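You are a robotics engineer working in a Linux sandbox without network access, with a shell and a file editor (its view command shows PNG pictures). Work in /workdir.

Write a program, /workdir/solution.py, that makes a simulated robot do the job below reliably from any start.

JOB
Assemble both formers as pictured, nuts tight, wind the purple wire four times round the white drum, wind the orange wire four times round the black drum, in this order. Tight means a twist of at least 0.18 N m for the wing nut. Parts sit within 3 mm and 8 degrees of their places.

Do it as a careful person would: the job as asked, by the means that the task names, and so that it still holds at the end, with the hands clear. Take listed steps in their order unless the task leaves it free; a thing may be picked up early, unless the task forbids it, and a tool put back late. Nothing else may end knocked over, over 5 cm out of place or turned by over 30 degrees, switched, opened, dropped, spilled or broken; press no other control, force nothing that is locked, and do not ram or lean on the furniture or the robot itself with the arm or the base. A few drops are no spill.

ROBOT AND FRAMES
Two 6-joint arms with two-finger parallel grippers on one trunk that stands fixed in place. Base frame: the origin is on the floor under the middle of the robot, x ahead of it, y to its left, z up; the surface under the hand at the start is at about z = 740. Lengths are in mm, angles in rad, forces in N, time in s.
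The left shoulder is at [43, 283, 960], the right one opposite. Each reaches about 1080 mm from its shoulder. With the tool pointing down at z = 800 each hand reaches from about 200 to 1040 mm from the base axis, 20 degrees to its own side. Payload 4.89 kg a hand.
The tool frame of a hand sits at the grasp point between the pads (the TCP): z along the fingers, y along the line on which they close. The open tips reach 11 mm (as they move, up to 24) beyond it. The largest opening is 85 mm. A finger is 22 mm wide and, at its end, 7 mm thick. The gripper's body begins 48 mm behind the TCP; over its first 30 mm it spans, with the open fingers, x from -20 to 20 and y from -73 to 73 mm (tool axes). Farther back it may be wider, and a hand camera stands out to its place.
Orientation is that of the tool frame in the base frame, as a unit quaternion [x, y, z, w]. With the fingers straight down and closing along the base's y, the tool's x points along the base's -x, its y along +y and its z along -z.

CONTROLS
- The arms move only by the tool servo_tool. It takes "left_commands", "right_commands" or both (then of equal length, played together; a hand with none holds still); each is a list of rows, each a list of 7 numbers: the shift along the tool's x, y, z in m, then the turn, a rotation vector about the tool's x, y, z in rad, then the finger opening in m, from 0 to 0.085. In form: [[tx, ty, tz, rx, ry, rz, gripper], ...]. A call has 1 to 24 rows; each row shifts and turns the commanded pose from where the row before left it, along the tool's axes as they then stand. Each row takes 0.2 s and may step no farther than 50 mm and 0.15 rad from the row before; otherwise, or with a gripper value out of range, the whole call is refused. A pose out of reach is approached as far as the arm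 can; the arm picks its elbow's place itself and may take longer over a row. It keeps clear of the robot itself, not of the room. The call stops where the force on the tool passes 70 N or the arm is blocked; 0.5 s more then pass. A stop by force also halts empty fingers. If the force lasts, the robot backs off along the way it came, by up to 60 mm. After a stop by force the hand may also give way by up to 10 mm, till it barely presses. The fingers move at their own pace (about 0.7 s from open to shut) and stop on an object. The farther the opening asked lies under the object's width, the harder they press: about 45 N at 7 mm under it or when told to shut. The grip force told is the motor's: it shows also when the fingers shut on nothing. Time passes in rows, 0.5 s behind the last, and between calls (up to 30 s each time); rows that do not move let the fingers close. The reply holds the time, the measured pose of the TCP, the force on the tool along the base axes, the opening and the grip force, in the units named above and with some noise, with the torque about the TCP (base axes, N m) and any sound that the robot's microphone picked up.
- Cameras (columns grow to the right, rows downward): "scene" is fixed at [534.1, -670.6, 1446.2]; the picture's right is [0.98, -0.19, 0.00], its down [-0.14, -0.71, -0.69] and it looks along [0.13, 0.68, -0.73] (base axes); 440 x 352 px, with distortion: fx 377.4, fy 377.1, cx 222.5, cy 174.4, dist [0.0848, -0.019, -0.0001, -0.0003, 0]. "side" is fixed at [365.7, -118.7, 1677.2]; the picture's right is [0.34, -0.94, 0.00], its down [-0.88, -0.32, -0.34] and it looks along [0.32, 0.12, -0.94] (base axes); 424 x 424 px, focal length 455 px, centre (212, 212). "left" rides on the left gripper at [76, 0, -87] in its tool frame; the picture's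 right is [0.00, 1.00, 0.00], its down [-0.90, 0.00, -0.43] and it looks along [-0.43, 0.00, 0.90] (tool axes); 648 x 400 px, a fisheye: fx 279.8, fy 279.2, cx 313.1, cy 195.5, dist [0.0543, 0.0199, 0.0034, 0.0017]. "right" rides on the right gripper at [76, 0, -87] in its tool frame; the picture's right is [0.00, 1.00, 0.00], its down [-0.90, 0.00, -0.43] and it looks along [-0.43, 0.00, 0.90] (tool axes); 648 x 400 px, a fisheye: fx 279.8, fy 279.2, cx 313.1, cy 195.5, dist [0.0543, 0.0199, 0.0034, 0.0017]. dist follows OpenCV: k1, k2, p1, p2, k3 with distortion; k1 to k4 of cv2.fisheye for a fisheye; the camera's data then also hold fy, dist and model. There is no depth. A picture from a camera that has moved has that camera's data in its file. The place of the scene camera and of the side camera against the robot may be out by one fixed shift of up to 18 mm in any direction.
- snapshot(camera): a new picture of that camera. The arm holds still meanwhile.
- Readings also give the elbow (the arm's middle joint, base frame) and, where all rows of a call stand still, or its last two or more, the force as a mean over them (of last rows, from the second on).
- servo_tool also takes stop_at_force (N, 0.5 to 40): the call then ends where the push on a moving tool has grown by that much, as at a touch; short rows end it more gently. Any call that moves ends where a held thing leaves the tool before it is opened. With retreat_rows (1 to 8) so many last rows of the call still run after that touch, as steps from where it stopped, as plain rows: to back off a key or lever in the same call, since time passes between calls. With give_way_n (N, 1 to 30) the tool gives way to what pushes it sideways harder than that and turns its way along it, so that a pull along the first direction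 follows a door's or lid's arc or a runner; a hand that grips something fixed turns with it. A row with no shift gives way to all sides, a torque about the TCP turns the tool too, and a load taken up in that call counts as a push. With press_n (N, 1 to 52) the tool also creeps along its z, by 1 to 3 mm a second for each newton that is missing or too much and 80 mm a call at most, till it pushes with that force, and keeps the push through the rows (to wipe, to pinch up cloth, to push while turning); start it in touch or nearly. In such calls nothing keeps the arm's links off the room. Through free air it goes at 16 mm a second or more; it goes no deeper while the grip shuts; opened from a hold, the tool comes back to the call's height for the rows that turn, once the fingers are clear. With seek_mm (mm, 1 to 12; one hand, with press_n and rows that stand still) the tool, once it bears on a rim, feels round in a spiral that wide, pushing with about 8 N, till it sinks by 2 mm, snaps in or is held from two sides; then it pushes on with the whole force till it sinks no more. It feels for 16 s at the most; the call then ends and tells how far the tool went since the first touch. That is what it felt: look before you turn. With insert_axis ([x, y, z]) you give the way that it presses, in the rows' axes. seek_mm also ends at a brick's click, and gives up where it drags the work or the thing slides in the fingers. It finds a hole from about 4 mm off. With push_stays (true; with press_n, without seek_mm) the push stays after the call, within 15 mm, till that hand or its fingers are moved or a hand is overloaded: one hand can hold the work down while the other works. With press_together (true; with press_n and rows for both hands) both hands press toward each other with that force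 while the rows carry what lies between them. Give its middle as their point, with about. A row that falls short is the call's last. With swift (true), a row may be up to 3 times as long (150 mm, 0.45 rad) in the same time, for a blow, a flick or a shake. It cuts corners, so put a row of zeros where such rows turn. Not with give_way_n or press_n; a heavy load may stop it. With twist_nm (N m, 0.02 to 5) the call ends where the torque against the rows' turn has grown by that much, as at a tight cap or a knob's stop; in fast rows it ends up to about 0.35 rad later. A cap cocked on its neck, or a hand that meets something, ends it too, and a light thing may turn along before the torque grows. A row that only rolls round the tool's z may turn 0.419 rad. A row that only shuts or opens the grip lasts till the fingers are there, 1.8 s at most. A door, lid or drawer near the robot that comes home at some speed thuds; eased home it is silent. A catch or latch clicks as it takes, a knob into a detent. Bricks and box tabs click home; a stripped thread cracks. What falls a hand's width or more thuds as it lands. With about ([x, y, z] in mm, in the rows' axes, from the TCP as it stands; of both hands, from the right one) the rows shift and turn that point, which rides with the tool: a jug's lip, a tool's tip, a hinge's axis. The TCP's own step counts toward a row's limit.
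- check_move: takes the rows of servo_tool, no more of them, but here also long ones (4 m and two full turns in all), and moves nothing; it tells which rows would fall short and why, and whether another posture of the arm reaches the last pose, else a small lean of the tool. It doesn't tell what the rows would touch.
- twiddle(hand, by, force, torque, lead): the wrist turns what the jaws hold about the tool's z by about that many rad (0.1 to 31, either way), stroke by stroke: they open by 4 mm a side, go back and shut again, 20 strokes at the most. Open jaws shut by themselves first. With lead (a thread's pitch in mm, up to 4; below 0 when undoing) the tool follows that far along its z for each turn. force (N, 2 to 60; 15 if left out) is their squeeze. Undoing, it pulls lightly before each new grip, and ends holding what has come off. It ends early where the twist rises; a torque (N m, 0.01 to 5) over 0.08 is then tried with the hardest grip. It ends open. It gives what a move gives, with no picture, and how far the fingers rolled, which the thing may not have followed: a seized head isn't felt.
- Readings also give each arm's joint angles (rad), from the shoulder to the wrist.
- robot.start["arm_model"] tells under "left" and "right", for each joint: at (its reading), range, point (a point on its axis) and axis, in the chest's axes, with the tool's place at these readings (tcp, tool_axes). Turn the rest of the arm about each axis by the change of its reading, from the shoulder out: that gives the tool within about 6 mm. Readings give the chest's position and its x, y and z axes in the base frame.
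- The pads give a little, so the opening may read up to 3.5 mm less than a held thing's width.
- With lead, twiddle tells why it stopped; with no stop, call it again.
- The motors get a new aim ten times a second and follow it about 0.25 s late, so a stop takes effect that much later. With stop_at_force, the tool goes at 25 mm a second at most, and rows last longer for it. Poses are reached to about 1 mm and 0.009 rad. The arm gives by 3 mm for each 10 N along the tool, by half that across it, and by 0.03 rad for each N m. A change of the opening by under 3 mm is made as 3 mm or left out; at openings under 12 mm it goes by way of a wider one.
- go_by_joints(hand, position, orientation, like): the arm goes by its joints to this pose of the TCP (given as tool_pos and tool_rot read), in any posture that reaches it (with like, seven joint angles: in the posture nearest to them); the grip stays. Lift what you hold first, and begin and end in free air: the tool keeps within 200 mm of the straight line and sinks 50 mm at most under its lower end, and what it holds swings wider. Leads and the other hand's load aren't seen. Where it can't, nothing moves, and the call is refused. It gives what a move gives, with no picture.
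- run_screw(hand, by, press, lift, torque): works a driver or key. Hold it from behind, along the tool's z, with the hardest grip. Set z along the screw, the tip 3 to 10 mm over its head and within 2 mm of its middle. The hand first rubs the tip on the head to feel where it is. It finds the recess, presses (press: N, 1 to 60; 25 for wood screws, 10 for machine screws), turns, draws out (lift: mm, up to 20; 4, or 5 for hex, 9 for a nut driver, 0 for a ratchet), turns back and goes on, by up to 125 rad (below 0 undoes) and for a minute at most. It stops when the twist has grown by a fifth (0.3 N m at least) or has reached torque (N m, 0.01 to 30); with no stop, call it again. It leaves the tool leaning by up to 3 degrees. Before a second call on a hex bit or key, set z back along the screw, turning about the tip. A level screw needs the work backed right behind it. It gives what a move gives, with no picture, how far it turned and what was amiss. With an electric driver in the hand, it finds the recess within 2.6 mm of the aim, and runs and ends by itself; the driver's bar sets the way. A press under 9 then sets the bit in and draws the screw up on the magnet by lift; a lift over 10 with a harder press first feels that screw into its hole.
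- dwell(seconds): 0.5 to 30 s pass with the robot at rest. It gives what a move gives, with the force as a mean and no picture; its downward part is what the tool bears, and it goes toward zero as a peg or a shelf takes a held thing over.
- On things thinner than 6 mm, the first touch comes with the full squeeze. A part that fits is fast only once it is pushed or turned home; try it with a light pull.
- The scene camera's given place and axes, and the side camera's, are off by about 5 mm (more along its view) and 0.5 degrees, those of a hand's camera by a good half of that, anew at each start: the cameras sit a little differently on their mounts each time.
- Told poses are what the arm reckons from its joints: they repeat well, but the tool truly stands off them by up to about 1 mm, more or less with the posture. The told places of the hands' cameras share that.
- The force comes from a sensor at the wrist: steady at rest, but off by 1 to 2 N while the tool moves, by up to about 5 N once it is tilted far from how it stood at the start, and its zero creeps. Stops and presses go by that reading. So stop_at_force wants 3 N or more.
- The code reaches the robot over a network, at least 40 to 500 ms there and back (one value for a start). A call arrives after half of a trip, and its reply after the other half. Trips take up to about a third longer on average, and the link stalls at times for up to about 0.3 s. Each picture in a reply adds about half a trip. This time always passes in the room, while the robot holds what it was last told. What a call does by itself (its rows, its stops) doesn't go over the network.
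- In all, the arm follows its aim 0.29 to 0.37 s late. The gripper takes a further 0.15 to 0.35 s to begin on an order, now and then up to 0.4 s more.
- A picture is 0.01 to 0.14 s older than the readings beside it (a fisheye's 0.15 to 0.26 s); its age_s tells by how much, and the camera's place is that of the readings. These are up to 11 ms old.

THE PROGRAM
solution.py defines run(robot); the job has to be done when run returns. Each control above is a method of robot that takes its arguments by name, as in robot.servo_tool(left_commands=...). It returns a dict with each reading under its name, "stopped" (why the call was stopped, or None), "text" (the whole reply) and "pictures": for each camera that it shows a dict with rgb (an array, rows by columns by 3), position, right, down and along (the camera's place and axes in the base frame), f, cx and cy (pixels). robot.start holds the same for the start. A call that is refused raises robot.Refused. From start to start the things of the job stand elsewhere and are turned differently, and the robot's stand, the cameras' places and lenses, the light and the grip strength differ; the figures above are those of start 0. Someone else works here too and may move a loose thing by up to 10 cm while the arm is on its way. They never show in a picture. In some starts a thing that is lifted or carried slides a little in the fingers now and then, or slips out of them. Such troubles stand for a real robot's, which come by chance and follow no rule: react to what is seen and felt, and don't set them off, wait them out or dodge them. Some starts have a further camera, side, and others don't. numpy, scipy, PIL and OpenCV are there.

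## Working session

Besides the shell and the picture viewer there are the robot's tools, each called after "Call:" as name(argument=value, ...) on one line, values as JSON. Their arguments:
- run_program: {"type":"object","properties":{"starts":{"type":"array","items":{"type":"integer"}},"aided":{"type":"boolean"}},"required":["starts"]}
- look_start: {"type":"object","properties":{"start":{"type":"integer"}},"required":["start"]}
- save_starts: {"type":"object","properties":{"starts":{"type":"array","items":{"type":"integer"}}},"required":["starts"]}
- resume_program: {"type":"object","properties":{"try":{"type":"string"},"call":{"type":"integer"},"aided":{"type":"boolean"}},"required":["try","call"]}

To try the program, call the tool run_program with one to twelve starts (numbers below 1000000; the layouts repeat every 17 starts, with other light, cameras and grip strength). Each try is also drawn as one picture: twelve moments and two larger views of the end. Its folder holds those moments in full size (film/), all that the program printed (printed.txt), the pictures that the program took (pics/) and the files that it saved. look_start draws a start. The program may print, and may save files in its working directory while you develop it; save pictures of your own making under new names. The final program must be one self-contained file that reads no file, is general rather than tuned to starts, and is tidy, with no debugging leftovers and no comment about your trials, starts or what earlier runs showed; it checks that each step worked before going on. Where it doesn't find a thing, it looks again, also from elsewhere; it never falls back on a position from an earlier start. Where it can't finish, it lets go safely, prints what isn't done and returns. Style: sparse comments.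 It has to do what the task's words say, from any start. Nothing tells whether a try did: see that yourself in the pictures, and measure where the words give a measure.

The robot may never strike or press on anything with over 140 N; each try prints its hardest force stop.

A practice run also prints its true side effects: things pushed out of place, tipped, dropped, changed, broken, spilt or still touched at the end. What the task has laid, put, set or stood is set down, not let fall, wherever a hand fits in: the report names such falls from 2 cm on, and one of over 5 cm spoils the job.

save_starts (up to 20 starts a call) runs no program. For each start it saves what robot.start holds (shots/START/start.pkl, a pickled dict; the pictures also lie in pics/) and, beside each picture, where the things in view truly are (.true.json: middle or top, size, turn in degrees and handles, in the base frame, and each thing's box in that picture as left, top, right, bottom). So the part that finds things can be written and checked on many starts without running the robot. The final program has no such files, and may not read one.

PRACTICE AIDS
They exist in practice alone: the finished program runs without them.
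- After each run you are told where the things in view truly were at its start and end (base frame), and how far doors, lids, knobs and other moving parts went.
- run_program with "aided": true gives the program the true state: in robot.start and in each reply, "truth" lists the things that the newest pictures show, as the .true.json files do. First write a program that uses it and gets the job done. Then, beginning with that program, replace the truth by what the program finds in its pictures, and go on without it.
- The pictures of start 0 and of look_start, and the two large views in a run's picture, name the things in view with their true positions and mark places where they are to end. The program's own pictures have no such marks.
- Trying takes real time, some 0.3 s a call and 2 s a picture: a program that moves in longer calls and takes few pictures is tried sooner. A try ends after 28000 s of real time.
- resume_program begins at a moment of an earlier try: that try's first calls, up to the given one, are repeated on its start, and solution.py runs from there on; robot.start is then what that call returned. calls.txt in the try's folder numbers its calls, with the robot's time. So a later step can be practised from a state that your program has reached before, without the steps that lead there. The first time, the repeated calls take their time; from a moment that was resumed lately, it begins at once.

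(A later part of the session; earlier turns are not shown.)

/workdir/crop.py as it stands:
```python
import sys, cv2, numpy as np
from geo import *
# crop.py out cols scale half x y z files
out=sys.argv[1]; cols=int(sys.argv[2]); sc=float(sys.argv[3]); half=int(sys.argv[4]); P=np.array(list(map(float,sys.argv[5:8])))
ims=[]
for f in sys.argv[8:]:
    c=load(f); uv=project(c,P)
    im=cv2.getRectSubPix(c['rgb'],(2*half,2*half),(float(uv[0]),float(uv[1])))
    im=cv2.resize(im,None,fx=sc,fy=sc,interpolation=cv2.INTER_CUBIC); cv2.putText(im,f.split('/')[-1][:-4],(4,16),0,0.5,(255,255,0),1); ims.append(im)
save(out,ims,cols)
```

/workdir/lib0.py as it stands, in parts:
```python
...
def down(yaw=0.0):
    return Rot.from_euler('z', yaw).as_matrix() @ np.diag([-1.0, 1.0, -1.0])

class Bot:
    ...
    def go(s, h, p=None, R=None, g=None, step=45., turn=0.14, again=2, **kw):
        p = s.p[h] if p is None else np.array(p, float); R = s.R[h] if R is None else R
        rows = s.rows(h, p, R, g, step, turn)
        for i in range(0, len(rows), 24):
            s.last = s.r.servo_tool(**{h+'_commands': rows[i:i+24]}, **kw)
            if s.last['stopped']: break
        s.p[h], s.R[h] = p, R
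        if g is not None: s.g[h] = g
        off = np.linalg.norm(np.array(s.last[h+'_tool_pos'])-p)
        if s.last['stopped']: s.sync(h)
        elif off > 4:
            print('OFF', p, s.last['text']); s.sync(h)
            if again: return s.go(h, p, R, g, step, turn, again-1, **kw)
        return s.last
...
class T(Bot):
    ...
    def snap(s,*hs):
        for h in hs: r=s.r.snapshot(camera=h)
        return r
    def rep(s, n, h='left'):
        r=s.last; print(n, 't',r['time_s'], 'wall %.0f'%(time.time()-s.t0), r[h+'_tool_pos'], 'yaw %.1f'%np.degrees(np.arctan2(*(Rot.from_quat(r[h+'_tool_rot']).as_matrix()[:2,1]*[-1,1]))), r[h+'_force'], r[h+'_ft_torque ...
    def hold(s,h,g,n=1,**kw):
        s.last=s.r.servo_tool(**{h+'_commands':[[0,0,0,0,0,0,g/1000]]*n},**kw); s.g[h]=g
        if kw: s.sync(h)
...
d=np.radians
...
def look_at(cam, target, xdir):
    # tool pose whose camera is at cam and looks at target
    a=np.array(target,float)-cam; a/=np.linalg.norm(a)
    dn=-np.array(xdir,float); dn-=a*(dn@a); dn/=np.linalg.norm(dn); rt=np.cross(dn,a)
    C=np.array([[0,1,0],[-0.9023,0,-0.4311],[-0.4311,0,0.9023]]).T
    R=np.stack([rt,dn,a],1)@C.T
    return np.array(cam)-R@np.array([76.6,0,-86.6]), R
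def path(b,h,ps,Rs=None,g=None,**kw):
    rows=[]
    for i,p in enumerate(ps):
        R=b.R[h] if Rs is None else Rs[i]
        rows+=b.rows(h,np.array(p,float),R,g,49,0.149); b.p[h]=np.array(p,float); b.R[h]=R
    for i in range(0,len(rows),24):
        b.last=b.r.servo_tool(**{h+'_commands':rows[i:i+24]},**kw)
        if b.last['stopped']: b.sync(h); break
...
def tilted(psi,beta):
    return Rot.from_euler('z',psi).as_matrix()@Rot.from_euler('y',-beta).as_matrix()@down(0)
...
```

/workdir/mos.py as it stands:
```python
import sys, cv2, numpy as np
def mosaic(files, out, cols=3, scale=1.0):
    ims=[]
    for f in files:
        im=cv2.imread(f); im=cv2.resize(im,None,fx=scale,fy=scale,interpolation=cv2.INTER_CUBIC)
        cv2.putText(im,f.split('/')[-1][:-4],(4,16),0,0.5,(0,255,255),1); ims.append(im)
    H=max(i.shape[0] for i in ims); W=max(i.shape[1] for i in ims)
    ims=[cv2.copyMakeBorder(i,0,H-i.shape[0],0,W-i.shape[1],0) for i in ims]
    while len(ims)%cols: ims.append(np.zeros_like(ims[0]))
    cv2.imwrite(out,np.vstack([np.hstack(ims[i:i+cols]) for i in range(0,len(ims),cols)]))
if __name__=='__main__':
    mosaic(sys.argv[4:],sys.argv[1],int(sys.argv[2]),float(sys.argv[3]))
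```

View /workdir/v/a.png

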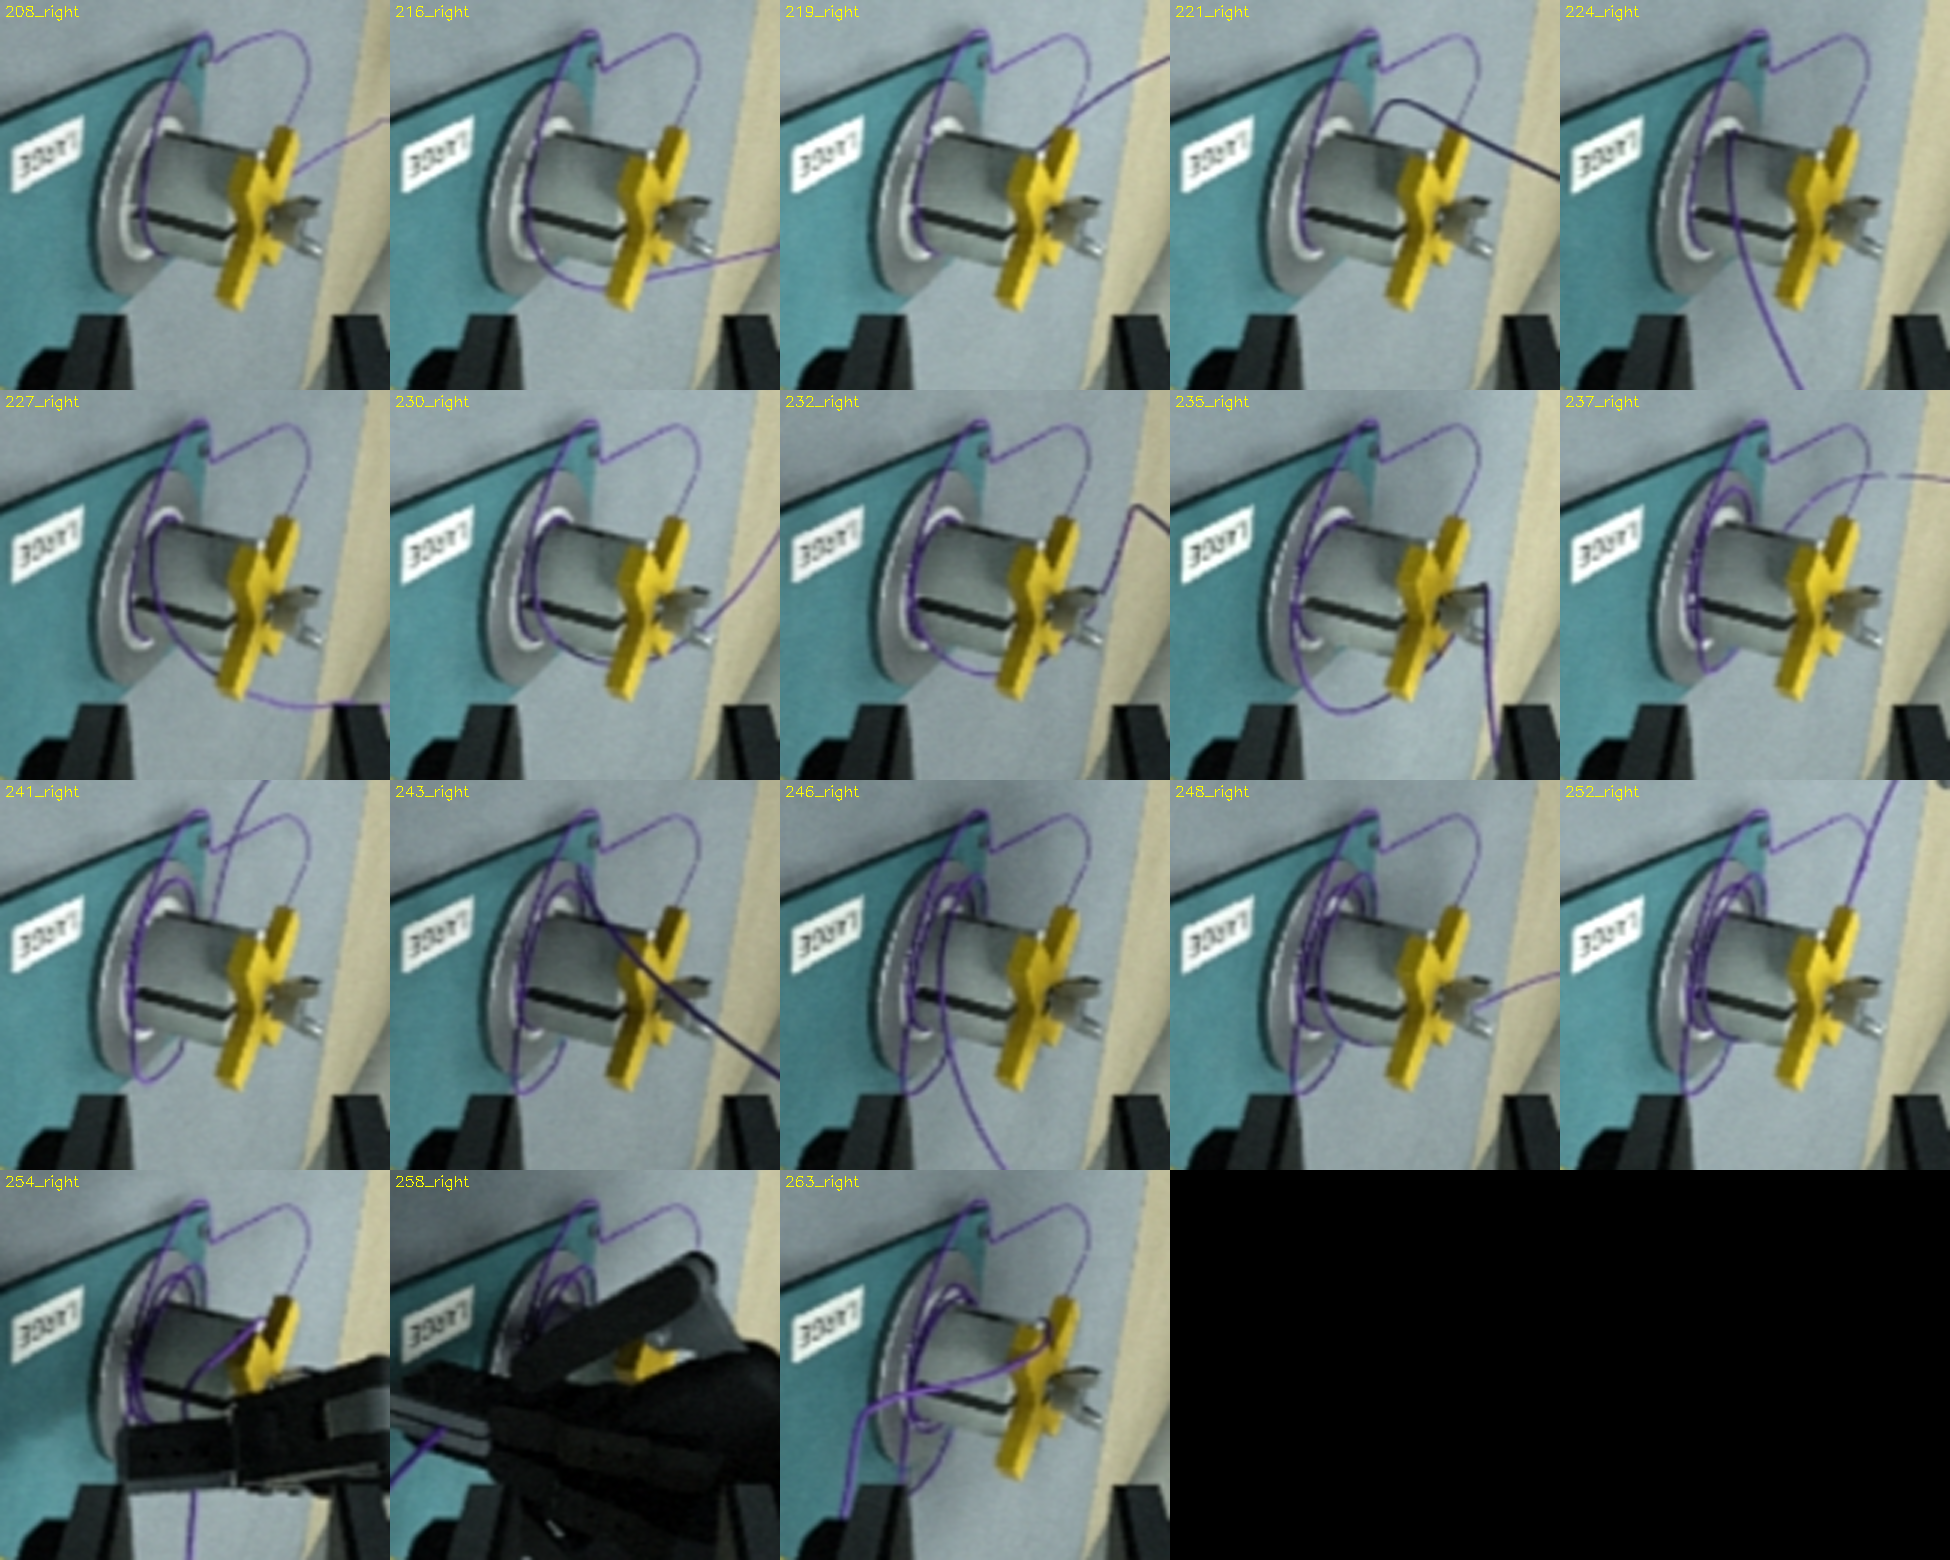

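View /workdir/v/b.png

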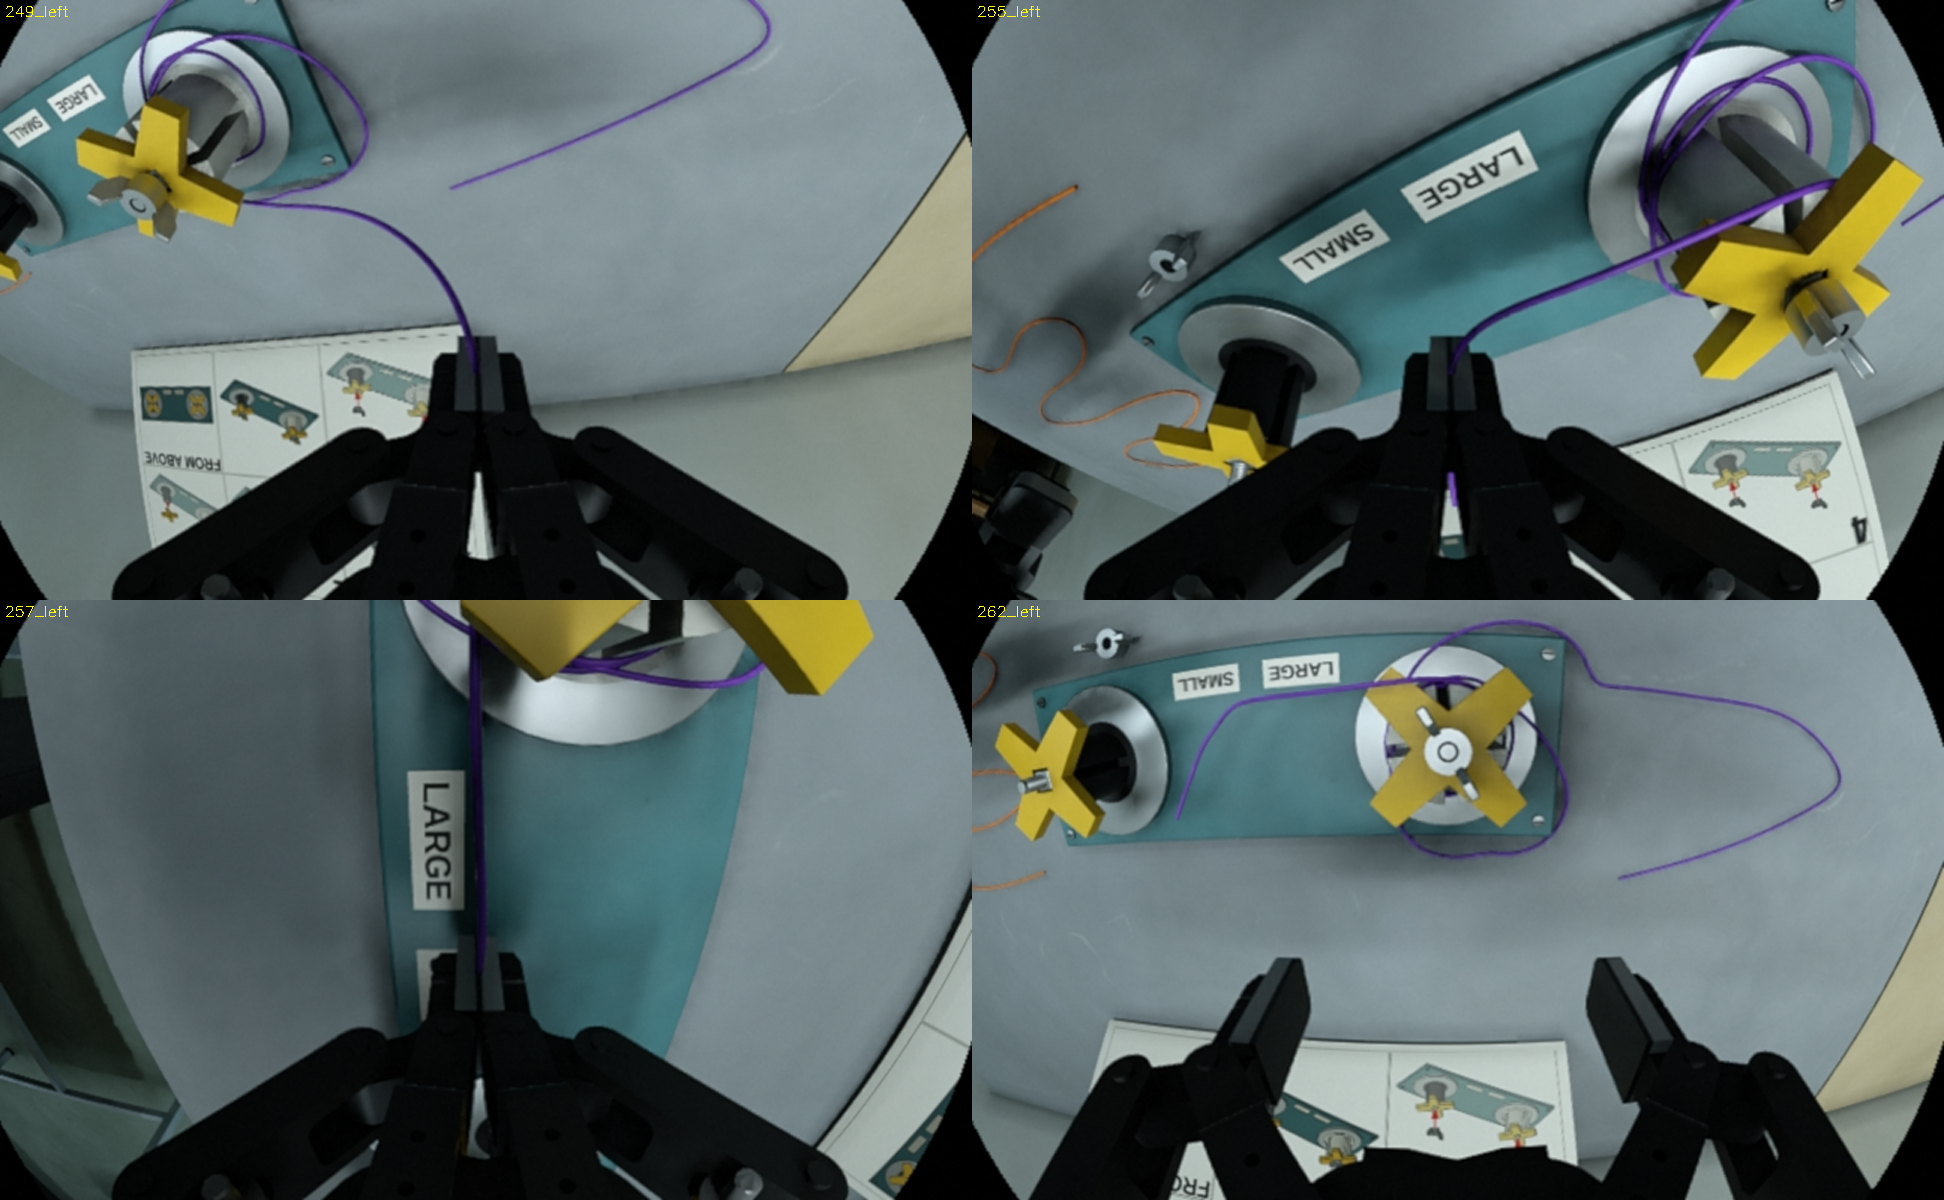

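```bash
cd /workdir; cat lib0.py > solution.py; cat >> solution.py <<'EOF'
def run(robot):
    b = T(robot); h='left'; o='right'; b.g[h]=0
    L=np.array([703.3,34.6]); ZF=754
    b.hold(h,50); b.go(h,b.p[h]+[0,0,40])
    G=np.array([565.3,86.4]); u=np.array([-0.149,0.989,0]); psi=np.arctan2(u[1],u[0])
    W=np.array([545,0,825.]); pw=d(5); v=np.array([np.cos(pw),np.sin(pw),0]); Rh=tilted(pw,d(72))
    b.go(h,[500,200,950],tilted(pw,d(40)),g=30); b.go(h,W-170*v+[0,60,30],Rh,g=30)
    b.go(o,[*G,875],down(psi),g=20)
    b.go(o,[*G,768],g=14); b.go(o,[*G,762],step=1,stop_at_force=3); b.rep('touch',o); b.go(o,b.p[o]-[0,0,1.5]); b.hold(o,0); b.rep('grip',o)
    b.go(o,[570,40,790],down(d(60)),step=20); b.go(o,W+[0,0,23],down(pw),step=20); b.rep('shown',o)
    b.go(h,W-90*v); b.snap(h); b.go(h,W-42*v); b.snap(h); b.hold(h,0); b.rep('clamp'); b.hold(o,25); b.go(o,b.p[o]+[0,0,80]); b.snap(h)
    b.go(o,[600,-300,950]); b.go(o,*look_at([640,-330,930],[700,35,790],[0,1,0])); 
    r=100; z=780+24
    b.go(h,[580,0,850],down(d(-20))); b.go(h,[603,0,z]); b.rep('lift'); b.snap(h,o)
    for k in range(1,12):
        a=np.pi+np.pi/2*(k-1+np.arange(1,9)/8); a=a[a>np.pi+0.35]
        path(b,h,[[L[0]+r*np.cos(t),L[1]+r*np.sin(t),z] for t in a]); b.rep('c %.2f'%(k/4)); b.snap(o)
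        if b.last['stopped'] or np.linalg.norm(b.last['left_force'][:2])>14: break
    b.snap(h)
EOF
```

```text
(no output)
```

Call:
resume_program(try="008_start0", call=142, aided=true)

```text
start 0: the program ran to its end; ended at 282 s after 54 calls; force stops 0; side effects: none; picture: runs/015_start0/film.png
truly, at the start (base frame, mm): white drum middle [861.0, -91.0, 762.0], turned 79.0 degrees; keeper star middle [843.0, 103.0, 744.0], turned -88.0 degrees; black drum middle [856.0, 19.0, 762.0], turned -75.0 degrees; keeper star middle [838.0, -199.0, 744.0], turned 164.0 degrees; wing nut middle [629.0, -172.0, 750.0], turned 90.0 degrees; wing nut middle [558.0, -55.0, 750.0], turned 122.0 degrees; purple wire middle [659.0, 235.0, 741.0]; orange wire middle [662.0, -383.0, 741.0]
truly, at the end (base frame, mm): white drum middle [703.0, 34.0, 777.0], turned 90.0 degrees; keeper star middle [703.0, 35.0, 804.0], turned -90.0 degrees; black drum middle [703.0, -186.0, 777.0], turned -90.0 degrees; keeper star middle [703.0, -185.0, 804.0], turned 180.0 degrees; wing nut middle [629.0, -172.0, 750.0], turned 90.0 degrees; wing nut middle [703.0, 35.0, 822.0], turned -148.0 degrees; purple wire middle [660.0, 197.0, 741.0]; orange wire middle [662.0, -383.0, 741.0]; former leaflet middle [1032.0, -75.0, 873.0], turned -90.0 degrees
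-310.0, 1327.0]
left joints allow a turn about the tool's z of: [3.491, -2.443]
chest position: [0.1, 0.0, 960.1]
chest axes: [[1.0, 0.0, 0.0], [0.0, 1.0, 0.0], [0.0, 0.0, 1.0]]
OFF [503.15982268  -3.6605412  825.        ] time_s: 236.1
left_tool_pos: [383.6, 55.4, 861.0]
left_tool_rot: [-0.035, 0.819, 0.024, 0.573]
left_force: [2.5, 0.2, -2.0]
left_ft_torque: [0.09, -0.13, 0.06]
left_finger_gap: 30.5
left_finger_force: 0.1
left_joint angles: [0.977, 0.803, 0.0, 2.321, 4.054, 2.532, 0.55]
left_elbow: [224.9, 163.0, 1255.2]
left hand out of reach, approached as far as the arm can: row 1 (row 1: the arm would meet the robot's body; short by 35.0 mm and 0.0 rad)
right_tool_pos: [544.4, 0.3, 847.9]
right_tool_rot: [-0.043, 0.999, -0.001, 0.003]
right_force: [0.1, 0.2, -0.7]
right_ft_torque: [-0.01, 0.03, -0.01]
right_finger_gap: 0.5
right_finger_force: 44.4
right_joint angles: [0.506, 0.529, 0.0, 1.691, 2.224, 1.574, 0.419]
right_elbow: [244.0, -310.0, 1327.0]
left joints allow a turn about the tool's z of: [3.491, -2.443]
chest position: [0.1, 0.0, 960.1]
chest axes: [[1.0, 0.0, 0.0], [0.0, 1.0, 0.0], [0.0, 0.0, 1.0]]
clamp t 238.1 wall 75 [383.6, 55.4, 861.0] yaw 4.9 [2.5, 0.1, -2.0] [0.09, -0.12, 0.07] 0.0 36.1  []
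lift t 251.3 wall 99 [602.6, -0.6, 804.7] yaw -19.9 [-0.2, 1.2, 0.2] [-0.17, -0.05, 0.02] 0.0 35.8  []
c 0.25 t 254.1 wall 108 [703.0, -66.0, 804.6] yaw -19.9 [-0.1, 0.3, -0.3] [-0.07, -0.05, 0.01] 0.0 36.4  []
c 0.50 t 256.9 wall 114 [803.0, 34.3, 804.4] yaw -19.9 [-0.2, 0.4, 0.2] [-0.06, -0.06, 0.0] 0.0 36.1  []
c 0.75 t 259.6 wall 122 [703.1, 134.5, 804.8] yaw -19.9 [0.5, 0.3, 0.4] [-0.04, 0.07, 0.0] 0.0 36.3  []
c 1.00 t 262.3 wall 128 [603.1, 34.7, 804.6] yaw -19.9 [0.8, 1.8, 0.0] [-0.26, 0.08, 0.01] 0.0 36.4  []
c 1.25 t 265.1 wall 134 [703.0, -65.6, 804.4] yaw -19.9 [-0.1, 0.5, -0.5] [-0.07, -0.06, 0.01] 0.0 36.6  []
c 1.50 t 267.8 wall 140 [802.7, 34.2, 804.3] yaw -19.9 [0.2, 0.7, 0.3] [-0.12, 0.02, 0.02] 0.0 36.2  []
c 1.75 t 270.5 wall 146 [703.4, 134.7, 804.3] yaw -19.9 [0.0, 0.6, 0.6] [-0.07, -0.03, 0.0] 0.0 36.5  []
c 2.00 t 273.2 wall 152 [602.9, 34.3, 804.3] yaw -19.9 [0.0, 0.9, -0.6] [-0.12, -0.02, 0.01] 0.0 35.7  []
c 2.25 t 276.0 wall 158 [703.0, -65.9, 805.0] yaw -19.9 [-0.3, 0.4, -0.2] [-0.05, -0.05, 0.02] 0.0 36.3  []
c 2.50 t 278.7 wall 164 [803.3, 34.6, 804.5] yaw -19.9 [0.3, 0.8, 0.2] [-0.12, 0.03, 0.01] 0.0 36.4  []
c 2.75 t 281.4 wall 170 [703.3, 134.5, 805.0] yaw -19.9 [-0.1, 0.3, 0.4] [-0.02, -0.03, 0.01] 0.0 36.1  []
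```

```bash
cd /workdir; grep -v "^left_\|^right_\|^chest\|^left joints" runs/015_start0/printed.txt | cut -c1-220 | head -20; sed -n '140,175p' runs/015_start0/calls.txt | cut -c1-150
```

```text
OFF [375.64690132  45.18352373 855.        ] time_s: 212.6
left hand out of reach, approached as far as the arm can: row 5 (row 5: the arm would meet the robot's body; short by 14.0 mm and 0.035 rad)
OFF [375.64690132  45.18352373 855.        ] time_s: 213.7
left hand out of reach, approached as far as the arm can: row 1 (row 1: the arm would meet the robot's body; short by 14.0 mm and 0.035 rad)
OFF [375.64690132  45.18352373 855.        ] time_s: 214.8
left hand out of reach, approached as far as the arm can: row 1 (row 1: the arm would meet the robot's body; short by 14.0 mm and 0.035 rad)
touch t 222.1 wall 18 [565.0, 86.7, 764.1] yaw 98.8 [0.0, 0.1, 0.7] [-0.01, -0.01, 0.03] 13.9 0.1 stopped in row 6 (right hand): the force on the tool changed by as much as was asked; the  []
grip t 225.3 wall 23 [565.0, 86.8, 763.8] yaw 98.8 [0.2, 0.1, 2.6] [0.0, -0.02, 0.02] 0.5 45.0  []
shown t 229.4 wall 35 [544.6, 0.2, 847.8] yaw 4.9 [-0.2, 0.6, -0.6] [-0.07, 0.02, -0.01] 0.5 44.8  []
OFF [455.34247717  -7.84401685 825.        ] time_s: 230.5
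left hand out of reach, approached as far as the arm can: row 1 (row 1: the arm would meet the robot's body; short by 34.0 mm and 0.0 rad)
OFF [455.34247717  -7.84401685 825.        ] time_s: 231.6
left hand out of reach, approached as far as the arm can: row 1 (row 1: the arm would meet the robot's body; short by 34.0 mm and 0.0 rad)
OFF [455.34247717  -7.84401685 825.        ] time_s: 232.6
left hand out of reach, approached as far as the arm can: row 1 (row 1: the arm would meet the robot's body; short by 34.0 mm and 0.0 rad)
OFF [503.15982268  -3.6605412  825.        ] time_s: 234.0
left hand out of reach, approached as far as the arm can: row 1 (row 1: the arm would meet the robot's body; short by 35.0 mm and 0.0 rad)
OFF [503.15982268  -3.6605412  825.        ] time_s: 235.1
left hand out of reach, approached as far as the arm can: row 1 (row 1: the arm would meet the robot's body; short by 35.0 mm and 0.0 rad)
OFF [503.15982268  -3.6605412  825.        ] time_s: 236.1
140 204.2 s servo_tool
141 204.3 s snapshot
142 205.6 s dwell
143 207.3 s servo_tool
144 208.4 s servo_tool
145 210.6 s servo_tool
146 212.6 s servo_tool
147 213.7 s servo_tool
148 214.8 s servo_tool
149 218.4 s servo_tool
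150 219.9 s servo_tool
151 222.1 s servo_tool
152 223.2 s servo_tool
153 225.3 s servo_tool
154 227.2 s servo_tool
155 229.4 s servo_tool
156 230.5 s servo_tool
157 231.6 s servo_tool
158 232.6 s servo_tool
159 232.8 s snapshot
160 234.0 s servo_tool
161 235.1 s servo_tool
162 236.1 s servo_tool
163 236.3 s snapshot
164 238.1 s servo_tool
165 239.7 s servo_tool
166 241.0 s servo_tool
167 241.2 s snapshot
168 243.5 s servo_tool
169 247.2 s servo_tool
170 250.1 s servo_tool
171 251.3 s servo_tool
172 251.5 s snapshot
173 251.8 s snapshot
174 254.1 s servo_tool
175 254.3 s snapshot
```

View /workdir/runs/015_start0/film.png

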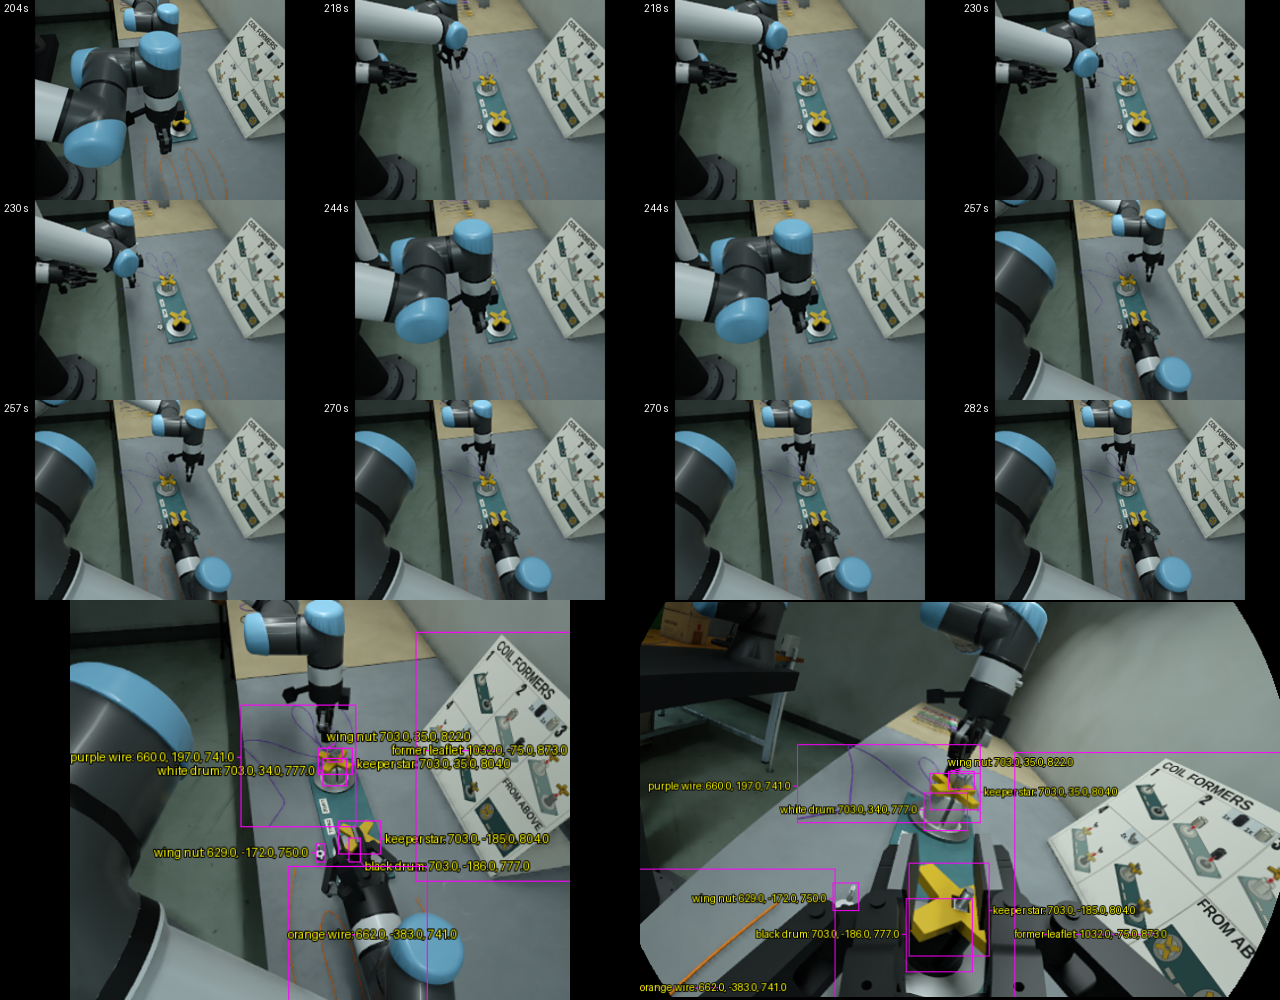

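```bash
cd /workdir; cat lib0.py > solution.py; cat >> solution.py <<'EOF'
def run(robot):
    b = T(robot); h='left'; o='right'
    b.go(h,[450,250,950],tilted(d(-35),d(50)),g=30)
    first=True
    for W in ([545,0,825.],[530,-60,825.],[560,-100,825.]):
      for ps in (-10,-25,-40):
        for be in (55,72):
            pw=d(ps); v=np.array([np.cos(pw),np.sin(pw),0]); R=tilted(pw,d(be)); out=[]
            for k in (100,42):
                p=np.array(W)-k*v
                row=list(b.R[h].T@(p-b.p[h])/1000)+list(Rot.from_matrix(b.R[h].T@R).as_rotvec())+[0.03]
                r=robot.check_move(left_commands=[row])
                if first: print(r); first=False
                out.append(r['text'][:130])
            print(W,ps,be,out)
EOF
```

```text
(no output)
```

Call:
resume_program(try="015_start0", call=155, aided=true)

```text
start 0: the program ran to its end; ended at 240 s after 39 calls; force stops 0; side effects: purple wire is still touched; picture: runs/016_start0/film.png
truly, at the start (base frame, mm): white drum middle [861.0, -91.0, 762.0], turned 79.0 degrees; keeper star middle [843.0, 103.0, 744.0], turned -88.0 degrees; black drum middle [856.0, 19.0, 762.0], turned -75.0 degrees; keeper star middle [838.0, -199.0, 744.0], turned 164.0 degrees; wing nut middle [629.0, -172.0, 750.0], turned 90.0 degrees; wing nut middle [558.0, -55.0, 750.0], turned 122.0 degrees; purple wire middle [659.0, 235.0, 741.0]; orange wire middle [662.0, -383.0, 741.0]
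truly, at the end (base frame, mm): white drum middle [703.0, 34.0, 777.0], turned 90.0 degrees; keeper star middle [703.0, 35.0, 804.0], turned -90.0 degrees; black drum middle [703.0, -186.0, 777.0], turned -90.0 degrees; keeper star middle [703.0, -185.0, 804.0], turned 180.0 degrees; wing nut middle [629.0, -172.0, 750.0], turned 90.0 degrees; wing nut middle [703.0, 35.0, 822.0], turned -148.0 degrees; purple wire middle [659.0, 197.0, 749.0]; orange wire middle [662.0, -383.0, 741.0]
0.0, 'tilt': 0, 'foot_top_z': [799.0, 808.0]}, {'name': 'wing nut', 'centre': [629.0, -172.0, 750.0], 'size': [40.0, 18.0, 20.0], 'yaw': 90.0, 'tilt': 0, 'foot_top_z': [740.0, 760.0]}, {'name': 'wing nut', 'centre': [703.0, 35.0, 822.0], 'size': [40.0, 18.0, 20.0], 'yaw': -148.0, 'tilt': 0, 'foot_top_z': [812.0, 832.0]}, {'name': 'purple wire', 'centre': [660.0, 197.0, 749.0], 'corners': [[783.0, 155.0, 741.0], [764.0, 344.0, 741.0], [496.0, 205.0, 741.0], [492.0, -4.0, 830.0]], 'top_z': 830.0}, {'name': 'orange wire', 'centre': [662.0, -383.0, 741.0], 'corners': [[784.0, -295.0, 741.0], [577.0, -185.0, 741.0], [564.0, -479.0, 741.0], [761.0, -493.0, 741.0]], 'top_z': 741.0}], 'pictures': {}}
[545, 0, 825.0] -10 55 ['every row is in reach', 'every row is in reach']
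[545, 0, 825.0] -10 72 ["left hand would fall short: row 1 (row 1: the arm would meet the robot's body; short by 54.0 mm and 0.087 rad; no clear posture re", 'every row is in reach']
[545, 0, 825.0] -25 55 ['every row is in reach', 'every row is in reach']
[545, 0, 825.0] -25 72 ['every row is in reach', 'every row is in reach']
[545, 0, 825.0] -40 55 ['every row is in reach', 'every row is in reach']
[545, 0, 825.0] -40 72 ['every row is in reach', 'every row is in reach']
[530, -60, 825.0] -10 55 ['every row is in reach', 'every row is in reach']
[530, -60, 825.0] -10 72 ["left hand would fall short: row 1 (row 1: the arm would meet the robot's body; short by 76.0 mm and 0.105 rad; no clear posture re", 'every row is in reach']
[530, -60, 825.0] -25 55 ['every row is in reach', 'every row is in reach']
[530, -60, 825.0] -25 72 ["left hand would fall short: row 1 (row 1: the arm would meet the robot's body; short by 57.0 mm and 0.07 rad; no clear posture rea", 'every row is in reach']
[530, -60, 825.0] -40 55 ['every row is in reach', 'every row is in reach']
[530, -60, 825.0] -40 72 ['every row is in reach', 'every row is in reach']
[560, -100, 825.0] -10 55 ['every row is in reach', 'every row is in reach']
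[560, -100, 825.0] -10 72 ["left hand would fall short: row 1 (row 1: the arm would meet the robot's body; short by 59.0 mm and 0.07 rad; another posture of t", 'every row is in reach']
[560, -100, 825.0] -25 55 ['every row is in reach', 'every row is in reach']
[560, -100, 825.0] -25 72 ['every row is in reach', 'every row is in reach']
[560, -100, 825.0] -40 55 ['every row is in reach', 'every row is in reach']
[560, -100, 825.0] -40 72 ['every row is in reach', 'every row is in reach']
```

```bash
cd /workdir; cat lib0.py > solution.py; cat >> solution.py <<'EOF'
def run(robot):
    b = T(robot); h='left'; o='right'; b.g[o]=0
    L=np.array([703.3,34.6]); ZF=754
    W=np.array([545,0,825.]); pw=d(-25); v=np.array([np.cos(pw),np.sin(pw),0]); Rh=tilted(pw,d(62))
    b.go(h,W-150*v+[0,20,30],Rh,g=30)
    b.go(o,W+[0,0,23],down(pw),step=20); b.rep('shown',o)
    b.go(h,W-90*v+[0,0,4]); b.snap(h); b.go(h,W-42*v+[0,0,4]); b.snap(h); b.hold(h,0); b.rep('clamp'); b.hold(o,25); b.go(o,b.p[o]+[0,0,80]); b.snap(h)
    b.go(o,[560,-300,980]); b.go(o,*look_at([560,-290,900],[700,35,790],[-1,-.3,0])); 
    r=100; z=780+24
    b.go(h,[580,0,850],down(d(-20))); b.go(h,[603,0,z]); b.rep('lift'); b.snap(h,o)
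    for k in range(1,12):
        a=np.pi+np.pi/2*(k-1+np.arange(1,9)/8); a=a[a>np.pi+0.35]
        path(b,h,[[L[0]+r*np.cos(t),L[1]+r*np.sin(t),z] for t in a]); b.rep('c %.2f'%(k/4)); b.snap(o)
        if b.last['stopped'] or np.linalg.norm(b.last['left_force'][:2])>14: break
    b.snap(h)
EOF
```

```text
(no output)
```

Call:
resume_program(try="015_start0", call=155, aided=true)

```text
start 0: the program ran to its end; ended at 287 s after 45 calls; force stops 0; side effects: none; picture: runs/017_start0/film.png
truly, at the start (base frame, mm): white drum middle [861.0, -91.0, 762.0], turned 79.0 degrees; keeper star middle [843.0, 103.0, 744.0], turned -88.0 degrees; black drum middle [856.0, 19.0, 762.0], turned -75.0 degrees; keeper star middle [838.0, -199.0, 744.0], turned 164.0 degrees; wing nut middle [629.0, -172.0, 750.0], turned 90.0 degrees; wing nut middle [558.0, -55.0, 750.0], turned 122.0 degrees; purple wire middle [659.0, 235.0, 741.0]; orange wire middle [662.0, -383.0, 741.0]
truly, at the end (base frame, mm): white drum middle [703.0, 34.0, 777.0], turned 90.0 degrees; keeper star middle [703.0, 35.0, 804.0], turned -90.0 degrees; black drum middle [703.0, -186.0, 777.0], turned -90.0 degrees; keeper star middle [703.0, -185.0, 804.0], turned 180.0 degrees; wing nut middle [629.0, -172.0, 750.0], turned 90.0 degrees; wing nut middle [703.0, 35.0, 822.0], turned -148.0 degrees; purple wire middle [660.0, 194.0, 741.0]; orange wire middle [662.0, -383.0, 741.0]; former leaflet middle [1032.0, -75.0, 873.0], turned -90.0 degrees
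elbow: [245.0, -310.0, 1326.0]
left joints allow a turn about the tool's z of: [3.491, -2.443]
chest position: [0.1, 0.0, 960.1]
chest axes: [[1.0, 0.0, 0.0], [0.0, 1.0, 0.0], [0.0, 0.0, 1.0]]
OFF [506.93507294  17.74996699 829.        ] time_s: 241.1
left_tool_pos: [383.4, 55.3, 861.2]
left_tool_rot: [-0.035, 0.818, 0.024, 0.573]
left_force: [2.6, 0.1, -1.9]
left_ft_torque: [0.09, -0.09, 0.06]
left_finger_gap: 30.5
left_finger_force: 0.1
left_joint angles: [0.977, 0.803, 0.0, 2.321, 4.054, 2.532, 0.55]
left_elbow: [225.0, 162.9, 1255.0]
left hand out of reach, approached as far as the arm can: row 1 (row 1: the arm would meet the robot's body; short by 44.0 mm and 0.0 rad)
right_tool_pos: [545.2, 0.0, 848.1]
right_tool_rot: [0.217, 0.976, -0.001, -0.002]
right_force: [-0.1, 0.1, -0.5]
right_ft_torque: [0.02, -0.01, 0.0]
right_finger_gap: 0.0
right_finger_force: 44.7
right_joint angles: [0.503, 0.531, 0.0, 1.686, 2.215, 1.569, 0.941]
right_elbow: [245.0, -310.0, 1326.0]
left joints allow a turn about the tool's z of: [3.491, -2.443]
chest position: [0.1, 0.0, 960.1]
chest axes: [[1.0, 0.0, 0.0], [0.0, 1.0, 0.0], [0.0, 0.0, 1.0]]
clamp t 243.1 wall 33 [383.4, 55.3, 861.2] yaw 4.9 [2.4, 0.2, -1.9] [0.08, -0.11, 0.05] 0.0 36.5  []
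lift t 255.8 wall 48 [603.2, -0.6, 803.5] yaw -20.2 [0.3, 0.0, -0.1] [-0.01, 0.02, 0.03] 0.0 36.0  []
c 0.25 t 258.6 wall 53 [703.4, -65.7, 804.3] yaw -20.2 [-0.1, -0.1, 0.0] [-0.02, -0.04, 0.01] 0.0 35.9  []
c 0.50 t 261.4 wall 57 [803.7, 34.2, 803.7] yaw -20.2 [0.3, 0.5, -0.3] [-0.06, 0.06, 0.01] 0.0 36.1  []
c 0.75 t 264.1 wall 62 [703.4, 134.6, 803.6] yaw -20.1 [0.4, 0.8, 0.6] [-0.12, 0.05, 0.04] 0.0 36.4  []
c 1.00 t 266.9 wall 65 [603.0, 34.8, 804.1] yaw -20.1 [0.5, 1.1, 0.3] [-0.19, 0.08, 0.03] 0.0 36.3  []
c 1.25 t 269.6 wall 70 [702.8, -65.5, 804.2] yaw -20.1 [-0.1, 1.1, 0.7] [-0.16, -0.03, 0.02] 0.0 36.2  []
c 1.50 t 272.4 wall 75 [803.6, 34.5, 803.7] yaw -20.1 [-0.9, 0.6, 0.3] [-0.09, -0.14, 0.03] 0.0 35.9  []
c 1.75 t 275.1 wall 79 [703.5, 134.6, 803.7] yaw -20.3 [0.9, 0.7, 0.1] [-0.09, 0.13, -0.01] 0.0 36.3  []
c 2.00 t 277.9 wall 83 [603.2, 34.4, 804.0] yaw -20.1 [0.3, 1.2, 0.4] [-0.15, 0.04, 0.02] 0.0 35.6  []
c 2.25 t 280.6 wall 88 [703.0, -65.7, 803.8] yaw -20.1 [0.1, 1.3, 0.1] [-0.21, 0.02, 0.01] 0.0 36.0  []
c 2.50 t 283.3 wall 93 [803.2, 34.6, 803.7] yaw -20.1 [0.4, 1.7, 0.2] [-0.23, 0.04, 0.02] 0.0 36.5  []
c 2.75 t 286.1 wall 98 [703.5, 134.4, 803.8] yaw -20.1 [-0.5, 0.9, 0.0] [-0.12, -0.09, 0.02] 0.0 36.6  []
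```

```bash
cd /workdir; sed -i "s/print('OFF', p, s.last\['text'\])/print('OFF', p, [l for l in s.last['text'].split('\\\\n') if 'reach' in l])/" lib0.py; grep -n "OFF" lib0.py; cat lib0.py > solution.py; cat >> solution.py <<'EOF'
def run(robot):
    b = T(robot); h='left'; o='right'; b.g[h]=0
    L=np.array([703.3,34.6]); ZF=754
    b.hold(h,50); b.go(h,b.p[h]+[0,0,40])
    G=np.array([565.3,86.4]); u=np.array([-0.149,0.989,0]); psi=np.arctan2(u[1],u[0])
    W=np.array([550,0,825.]); pw=d(-30); v=np.array([np.cos(pw),np.sin(pw),0]); Rh=tilted(pw,d(62))
    b.go(h,[450,250,950],tilted(pw,d(50)),g=30)
    b.go(o,[*G,875],down(psi),g=20)
    b.go(o,[*G,768],g=14); b.go(o,[*G,762],step=1,stop_at_force=3); b.rep('touch',o); b.go(o,b.p[o]-[0,0,1.5]); b.hold(o,0); b.rep('grip',o)
    b.go(o,[575,40,790],down(d(60)),step=20); b.go(o,W+[0,0,23],down(pw),step=20); b.rep('shown',o)
    b.go(h,W-100*v+[0,0,10],Rh); b.snap(h); b.go(h,W-42*v+[0,0,4]); b.snap(h); b.hold(h,0); b.rep('clamp'); b.hold(o,25); b.go(o,b.p[o]+[0,0,80]); b.snap(h)
    b.go(o,[560,-300,980]); b.go(o,*look_at([560,-290,900],[700,35,790],[-1,-.3,0])); 
    r=100; z=780+24
    b.go(h,[580,0,850],down(d(-20))); b.go(h,[603,0,z]); b.rep('lift'); b.snap(h,o)
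    for k in range(1,12):
        a=np.pi+np.pi/2*(k-1+np.arange(1,9)/8); a=a[a>np.pi+0.35]
        path(b,h,[[L[0]+r*np.cos(t),L[1]+r*np.sin(t),z] for t in a]); b.rep('c %.2f'%(k/4)); b.snap(o)
        if b.last['stopped'] or np.linalg.norm(b.last['left_force'][:2])>14: break
    b.snap(h)
EOF
```

```text
35:            print('OFF', p, [l for l in s.last['text'].split('\n') if 'reach' in l]); s.sync(h)
```

Call:
resume_program(try="008_start0", call=142, aided=true)

```text
start 0: the program ran to its end; ended at 276 s after 48 calls; force stops 0; side effects: purple wire is still touched; picture: runs/018_start0/film.png
truly, at the start (base frame, mm): white drum middle [861.0, -91.0, 762.0], turned 79.0 degrees; keeper star middle [843.0, 103.0, 744.0], turned -88.0 degrees; black drum middle [856.0, 19.0, 762.0], turned -75.0 degrees; keeper star middle [838.0, -199.0, 744.0], turned 164.0 degrees; wing nut middle [629.0, -172.0, 750.0], turned 90.0 degrees; wing nut middle [558.0, -55.0, 750.0], turned 122.0 degrees; purple wire middle [659.0, 235.0, 741.0]; orange wire middle [662.0, -383.0, 741.0]
truly, at the end (base frame, mm): white drum middle [703.0, 35.0, 777.0], turned 95.0 degrees; keeper star middle [703.0, 35.0, 804.0], turned -87.0 degrees; black drum middle [703.0, -186.0, 777.0], turned -90.0 degrees; keeper star middle [703.0, -185.0, 804.0], turned 180.0 degrees; wing nut middle [629.0, -172.0, 750.0], turned 90.0 degrees; wing nut middle [703.0, 35.0, 822.0], turned -148.0 degrees; purple wire middle [696.0, 133.0, 752.0]; orange wire middle [662.0, -383.0, 741.0]; former leaflet middle [1032.0, -75.0, 873.0], turned -90.0 degrees
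touch t 218.4 wall 16 [564.9, 86.6, 764.0] yaw 98.6 [0.0, 0.3, 0.6] [-0.03, -0.01, 0.0] 13.9 0.0 stopped in row 6 (right hand): the force on the tool changed by as much as was asked; the  []
grip t 221.6 wall 23 [565.0, 86.7, 763.7] yaw 98.6 [-0.3, 0.2, 3.0] [-0.08, -0.03, 0.02] 0.5 45.2  []
shown t 226.7 wall 42 [550.1, 0.3, 847.4] yaw -29.7 [-0.2, 0.3, -0.6] [0.0, -0.01, 0.01] 0.0 45.0  []
clamp t 232.3 wall 72 [517.3, 19.2, 827.7] yaw -29.5 [0.2, -0.1, -2.0] [-0.1, -0.22, -0.05] 0.0 43.4  []
OFF [580.   0. 850.] []
lift t 245.4 wall 118 [603.0, 0.2, 803.9] yaw -20.0 [-0.3, 0.8, 0.5] [-0.11, -0.06, 0.02] 0.0 43.2  []
c 0.25 t 248.2 wall 130 [702.2, -65.1, 803.8] yaw -20.1 [0.1, 0.5, 0.3] [-0.08, -0.01, 0.02] 0.0 43.9  []
c 0.50 t 251.0 wall 140 [803.0, 35.3, 803.4] yaw -20.1 [0.4, 0.3, 0.2] [-0.05, 0.03, 0.01] 0.0 44.0  []
c 0.75 t 253.8 wall 151 [702.8, 135.4, 803.3] yaw -20.0 [0.9, 0.6, -0.4] [-0.1, 0.11, 0.02] 0.0 43.4  []
c 1.00 t 256.6 wall 161 [602.9, 34.7, 803.4] yaw -20.1 [0.8, 1.1, -0.4] [-0.17, 0.11, -0.01] 0.0 43.6  []
c 1.25 t 259.3 wall 173 [703.2, -65.0, 803.6] yaw -20.0 [0.3, 1.3, 0.0] [-0.16, 0.04, 0.02] 0.0 43.4  []
c 1.50 t 262.1 wall 184 [803.3, 35.2, 802.9] yaw -20.0 [0.7, 0.9, -0.1] [-0.15, 0.1, 0.01] 0.0 43.7  []
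c 1.75 t 264.8 wall 195 [702.5, 134.3, 803.5] yaw -20.0 [0.0, -2.0, 0.0] [-0.13, -0.13, 0.0] 0.0 44.2  []
c 2.00 t 267.6 wall 208 [605.3, 36.5, 803.9] yaw -19.8 [6.4, 3.4, -0.9] [-0.15, -0.08, 0.04] 0.0 43.7  []
c 2.25 t 270.4 wall 223 [701.4, -61.1, 802.2] yaw -19.8 [-4.0, 9.3, 0.1] [0.07, -0.04, 0.12] 0.0 44.5  []
c 2.50 t 273.1 wall 236 [800.0, 33.4, 801.5] yaw -20.1 [-7.2, -0.8, -0.9] [-0.15, 0.05, 0.0] 0.0 43.9  []
c 2.75 t 275.8 wall 249 [702.8, 133.7, 803.3] yaw -20.2 [1.2, -3.8, 0.1] [-0.08, -0.02, 0.0] 0.0 44.2  []
```

```bash
cd /workdir; P=runs/018_start0/pics; python crop.py v/a.png 4 2.2 110 703 35 770 $(ls $P/*right.png);  python mos.py v/b.png 3 1 $P/*left.png; tail -32 runs/018_start0/calls.txt | tr '\n' ';'
```

```text
159 235.2 s servo_tool;160 235.4 s snapshot;161 237.7 s servo_tool;162 240.6 s servo_tool;163 243.1 s servo_tool;164 244.2 s servo_tool;165 245.4 s servo_tool;166 245.6 s snapshot;167 245.9 s snapshot;168 248.2 s servo_tool;169 248.4 s snapshot;170 251.0 s servo_tool;171 251.2 s snapshot;172 253.8 s servo_tool;173 254.0 s snapshot;174 256.6 s servo_tool;175 256.8 s snapshot;176 259.3 s servo_tool;177 259.5 s snapshot;178 262.1 s servo_tool;179 262.2 s snapshot;180 264.8 s servo_tool;181 265.0 s snapshot;182 267.6 s servo_tool;183 267.8 s snapshot;184 270.4 s servo_tool;185 270.5 s snapshot;186 273.1 s servo_tool;187 273.3 s snapshot;188 275.8 s servo_tool;189 276.0 s snapshot;190 276.3 s snapshot;
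```

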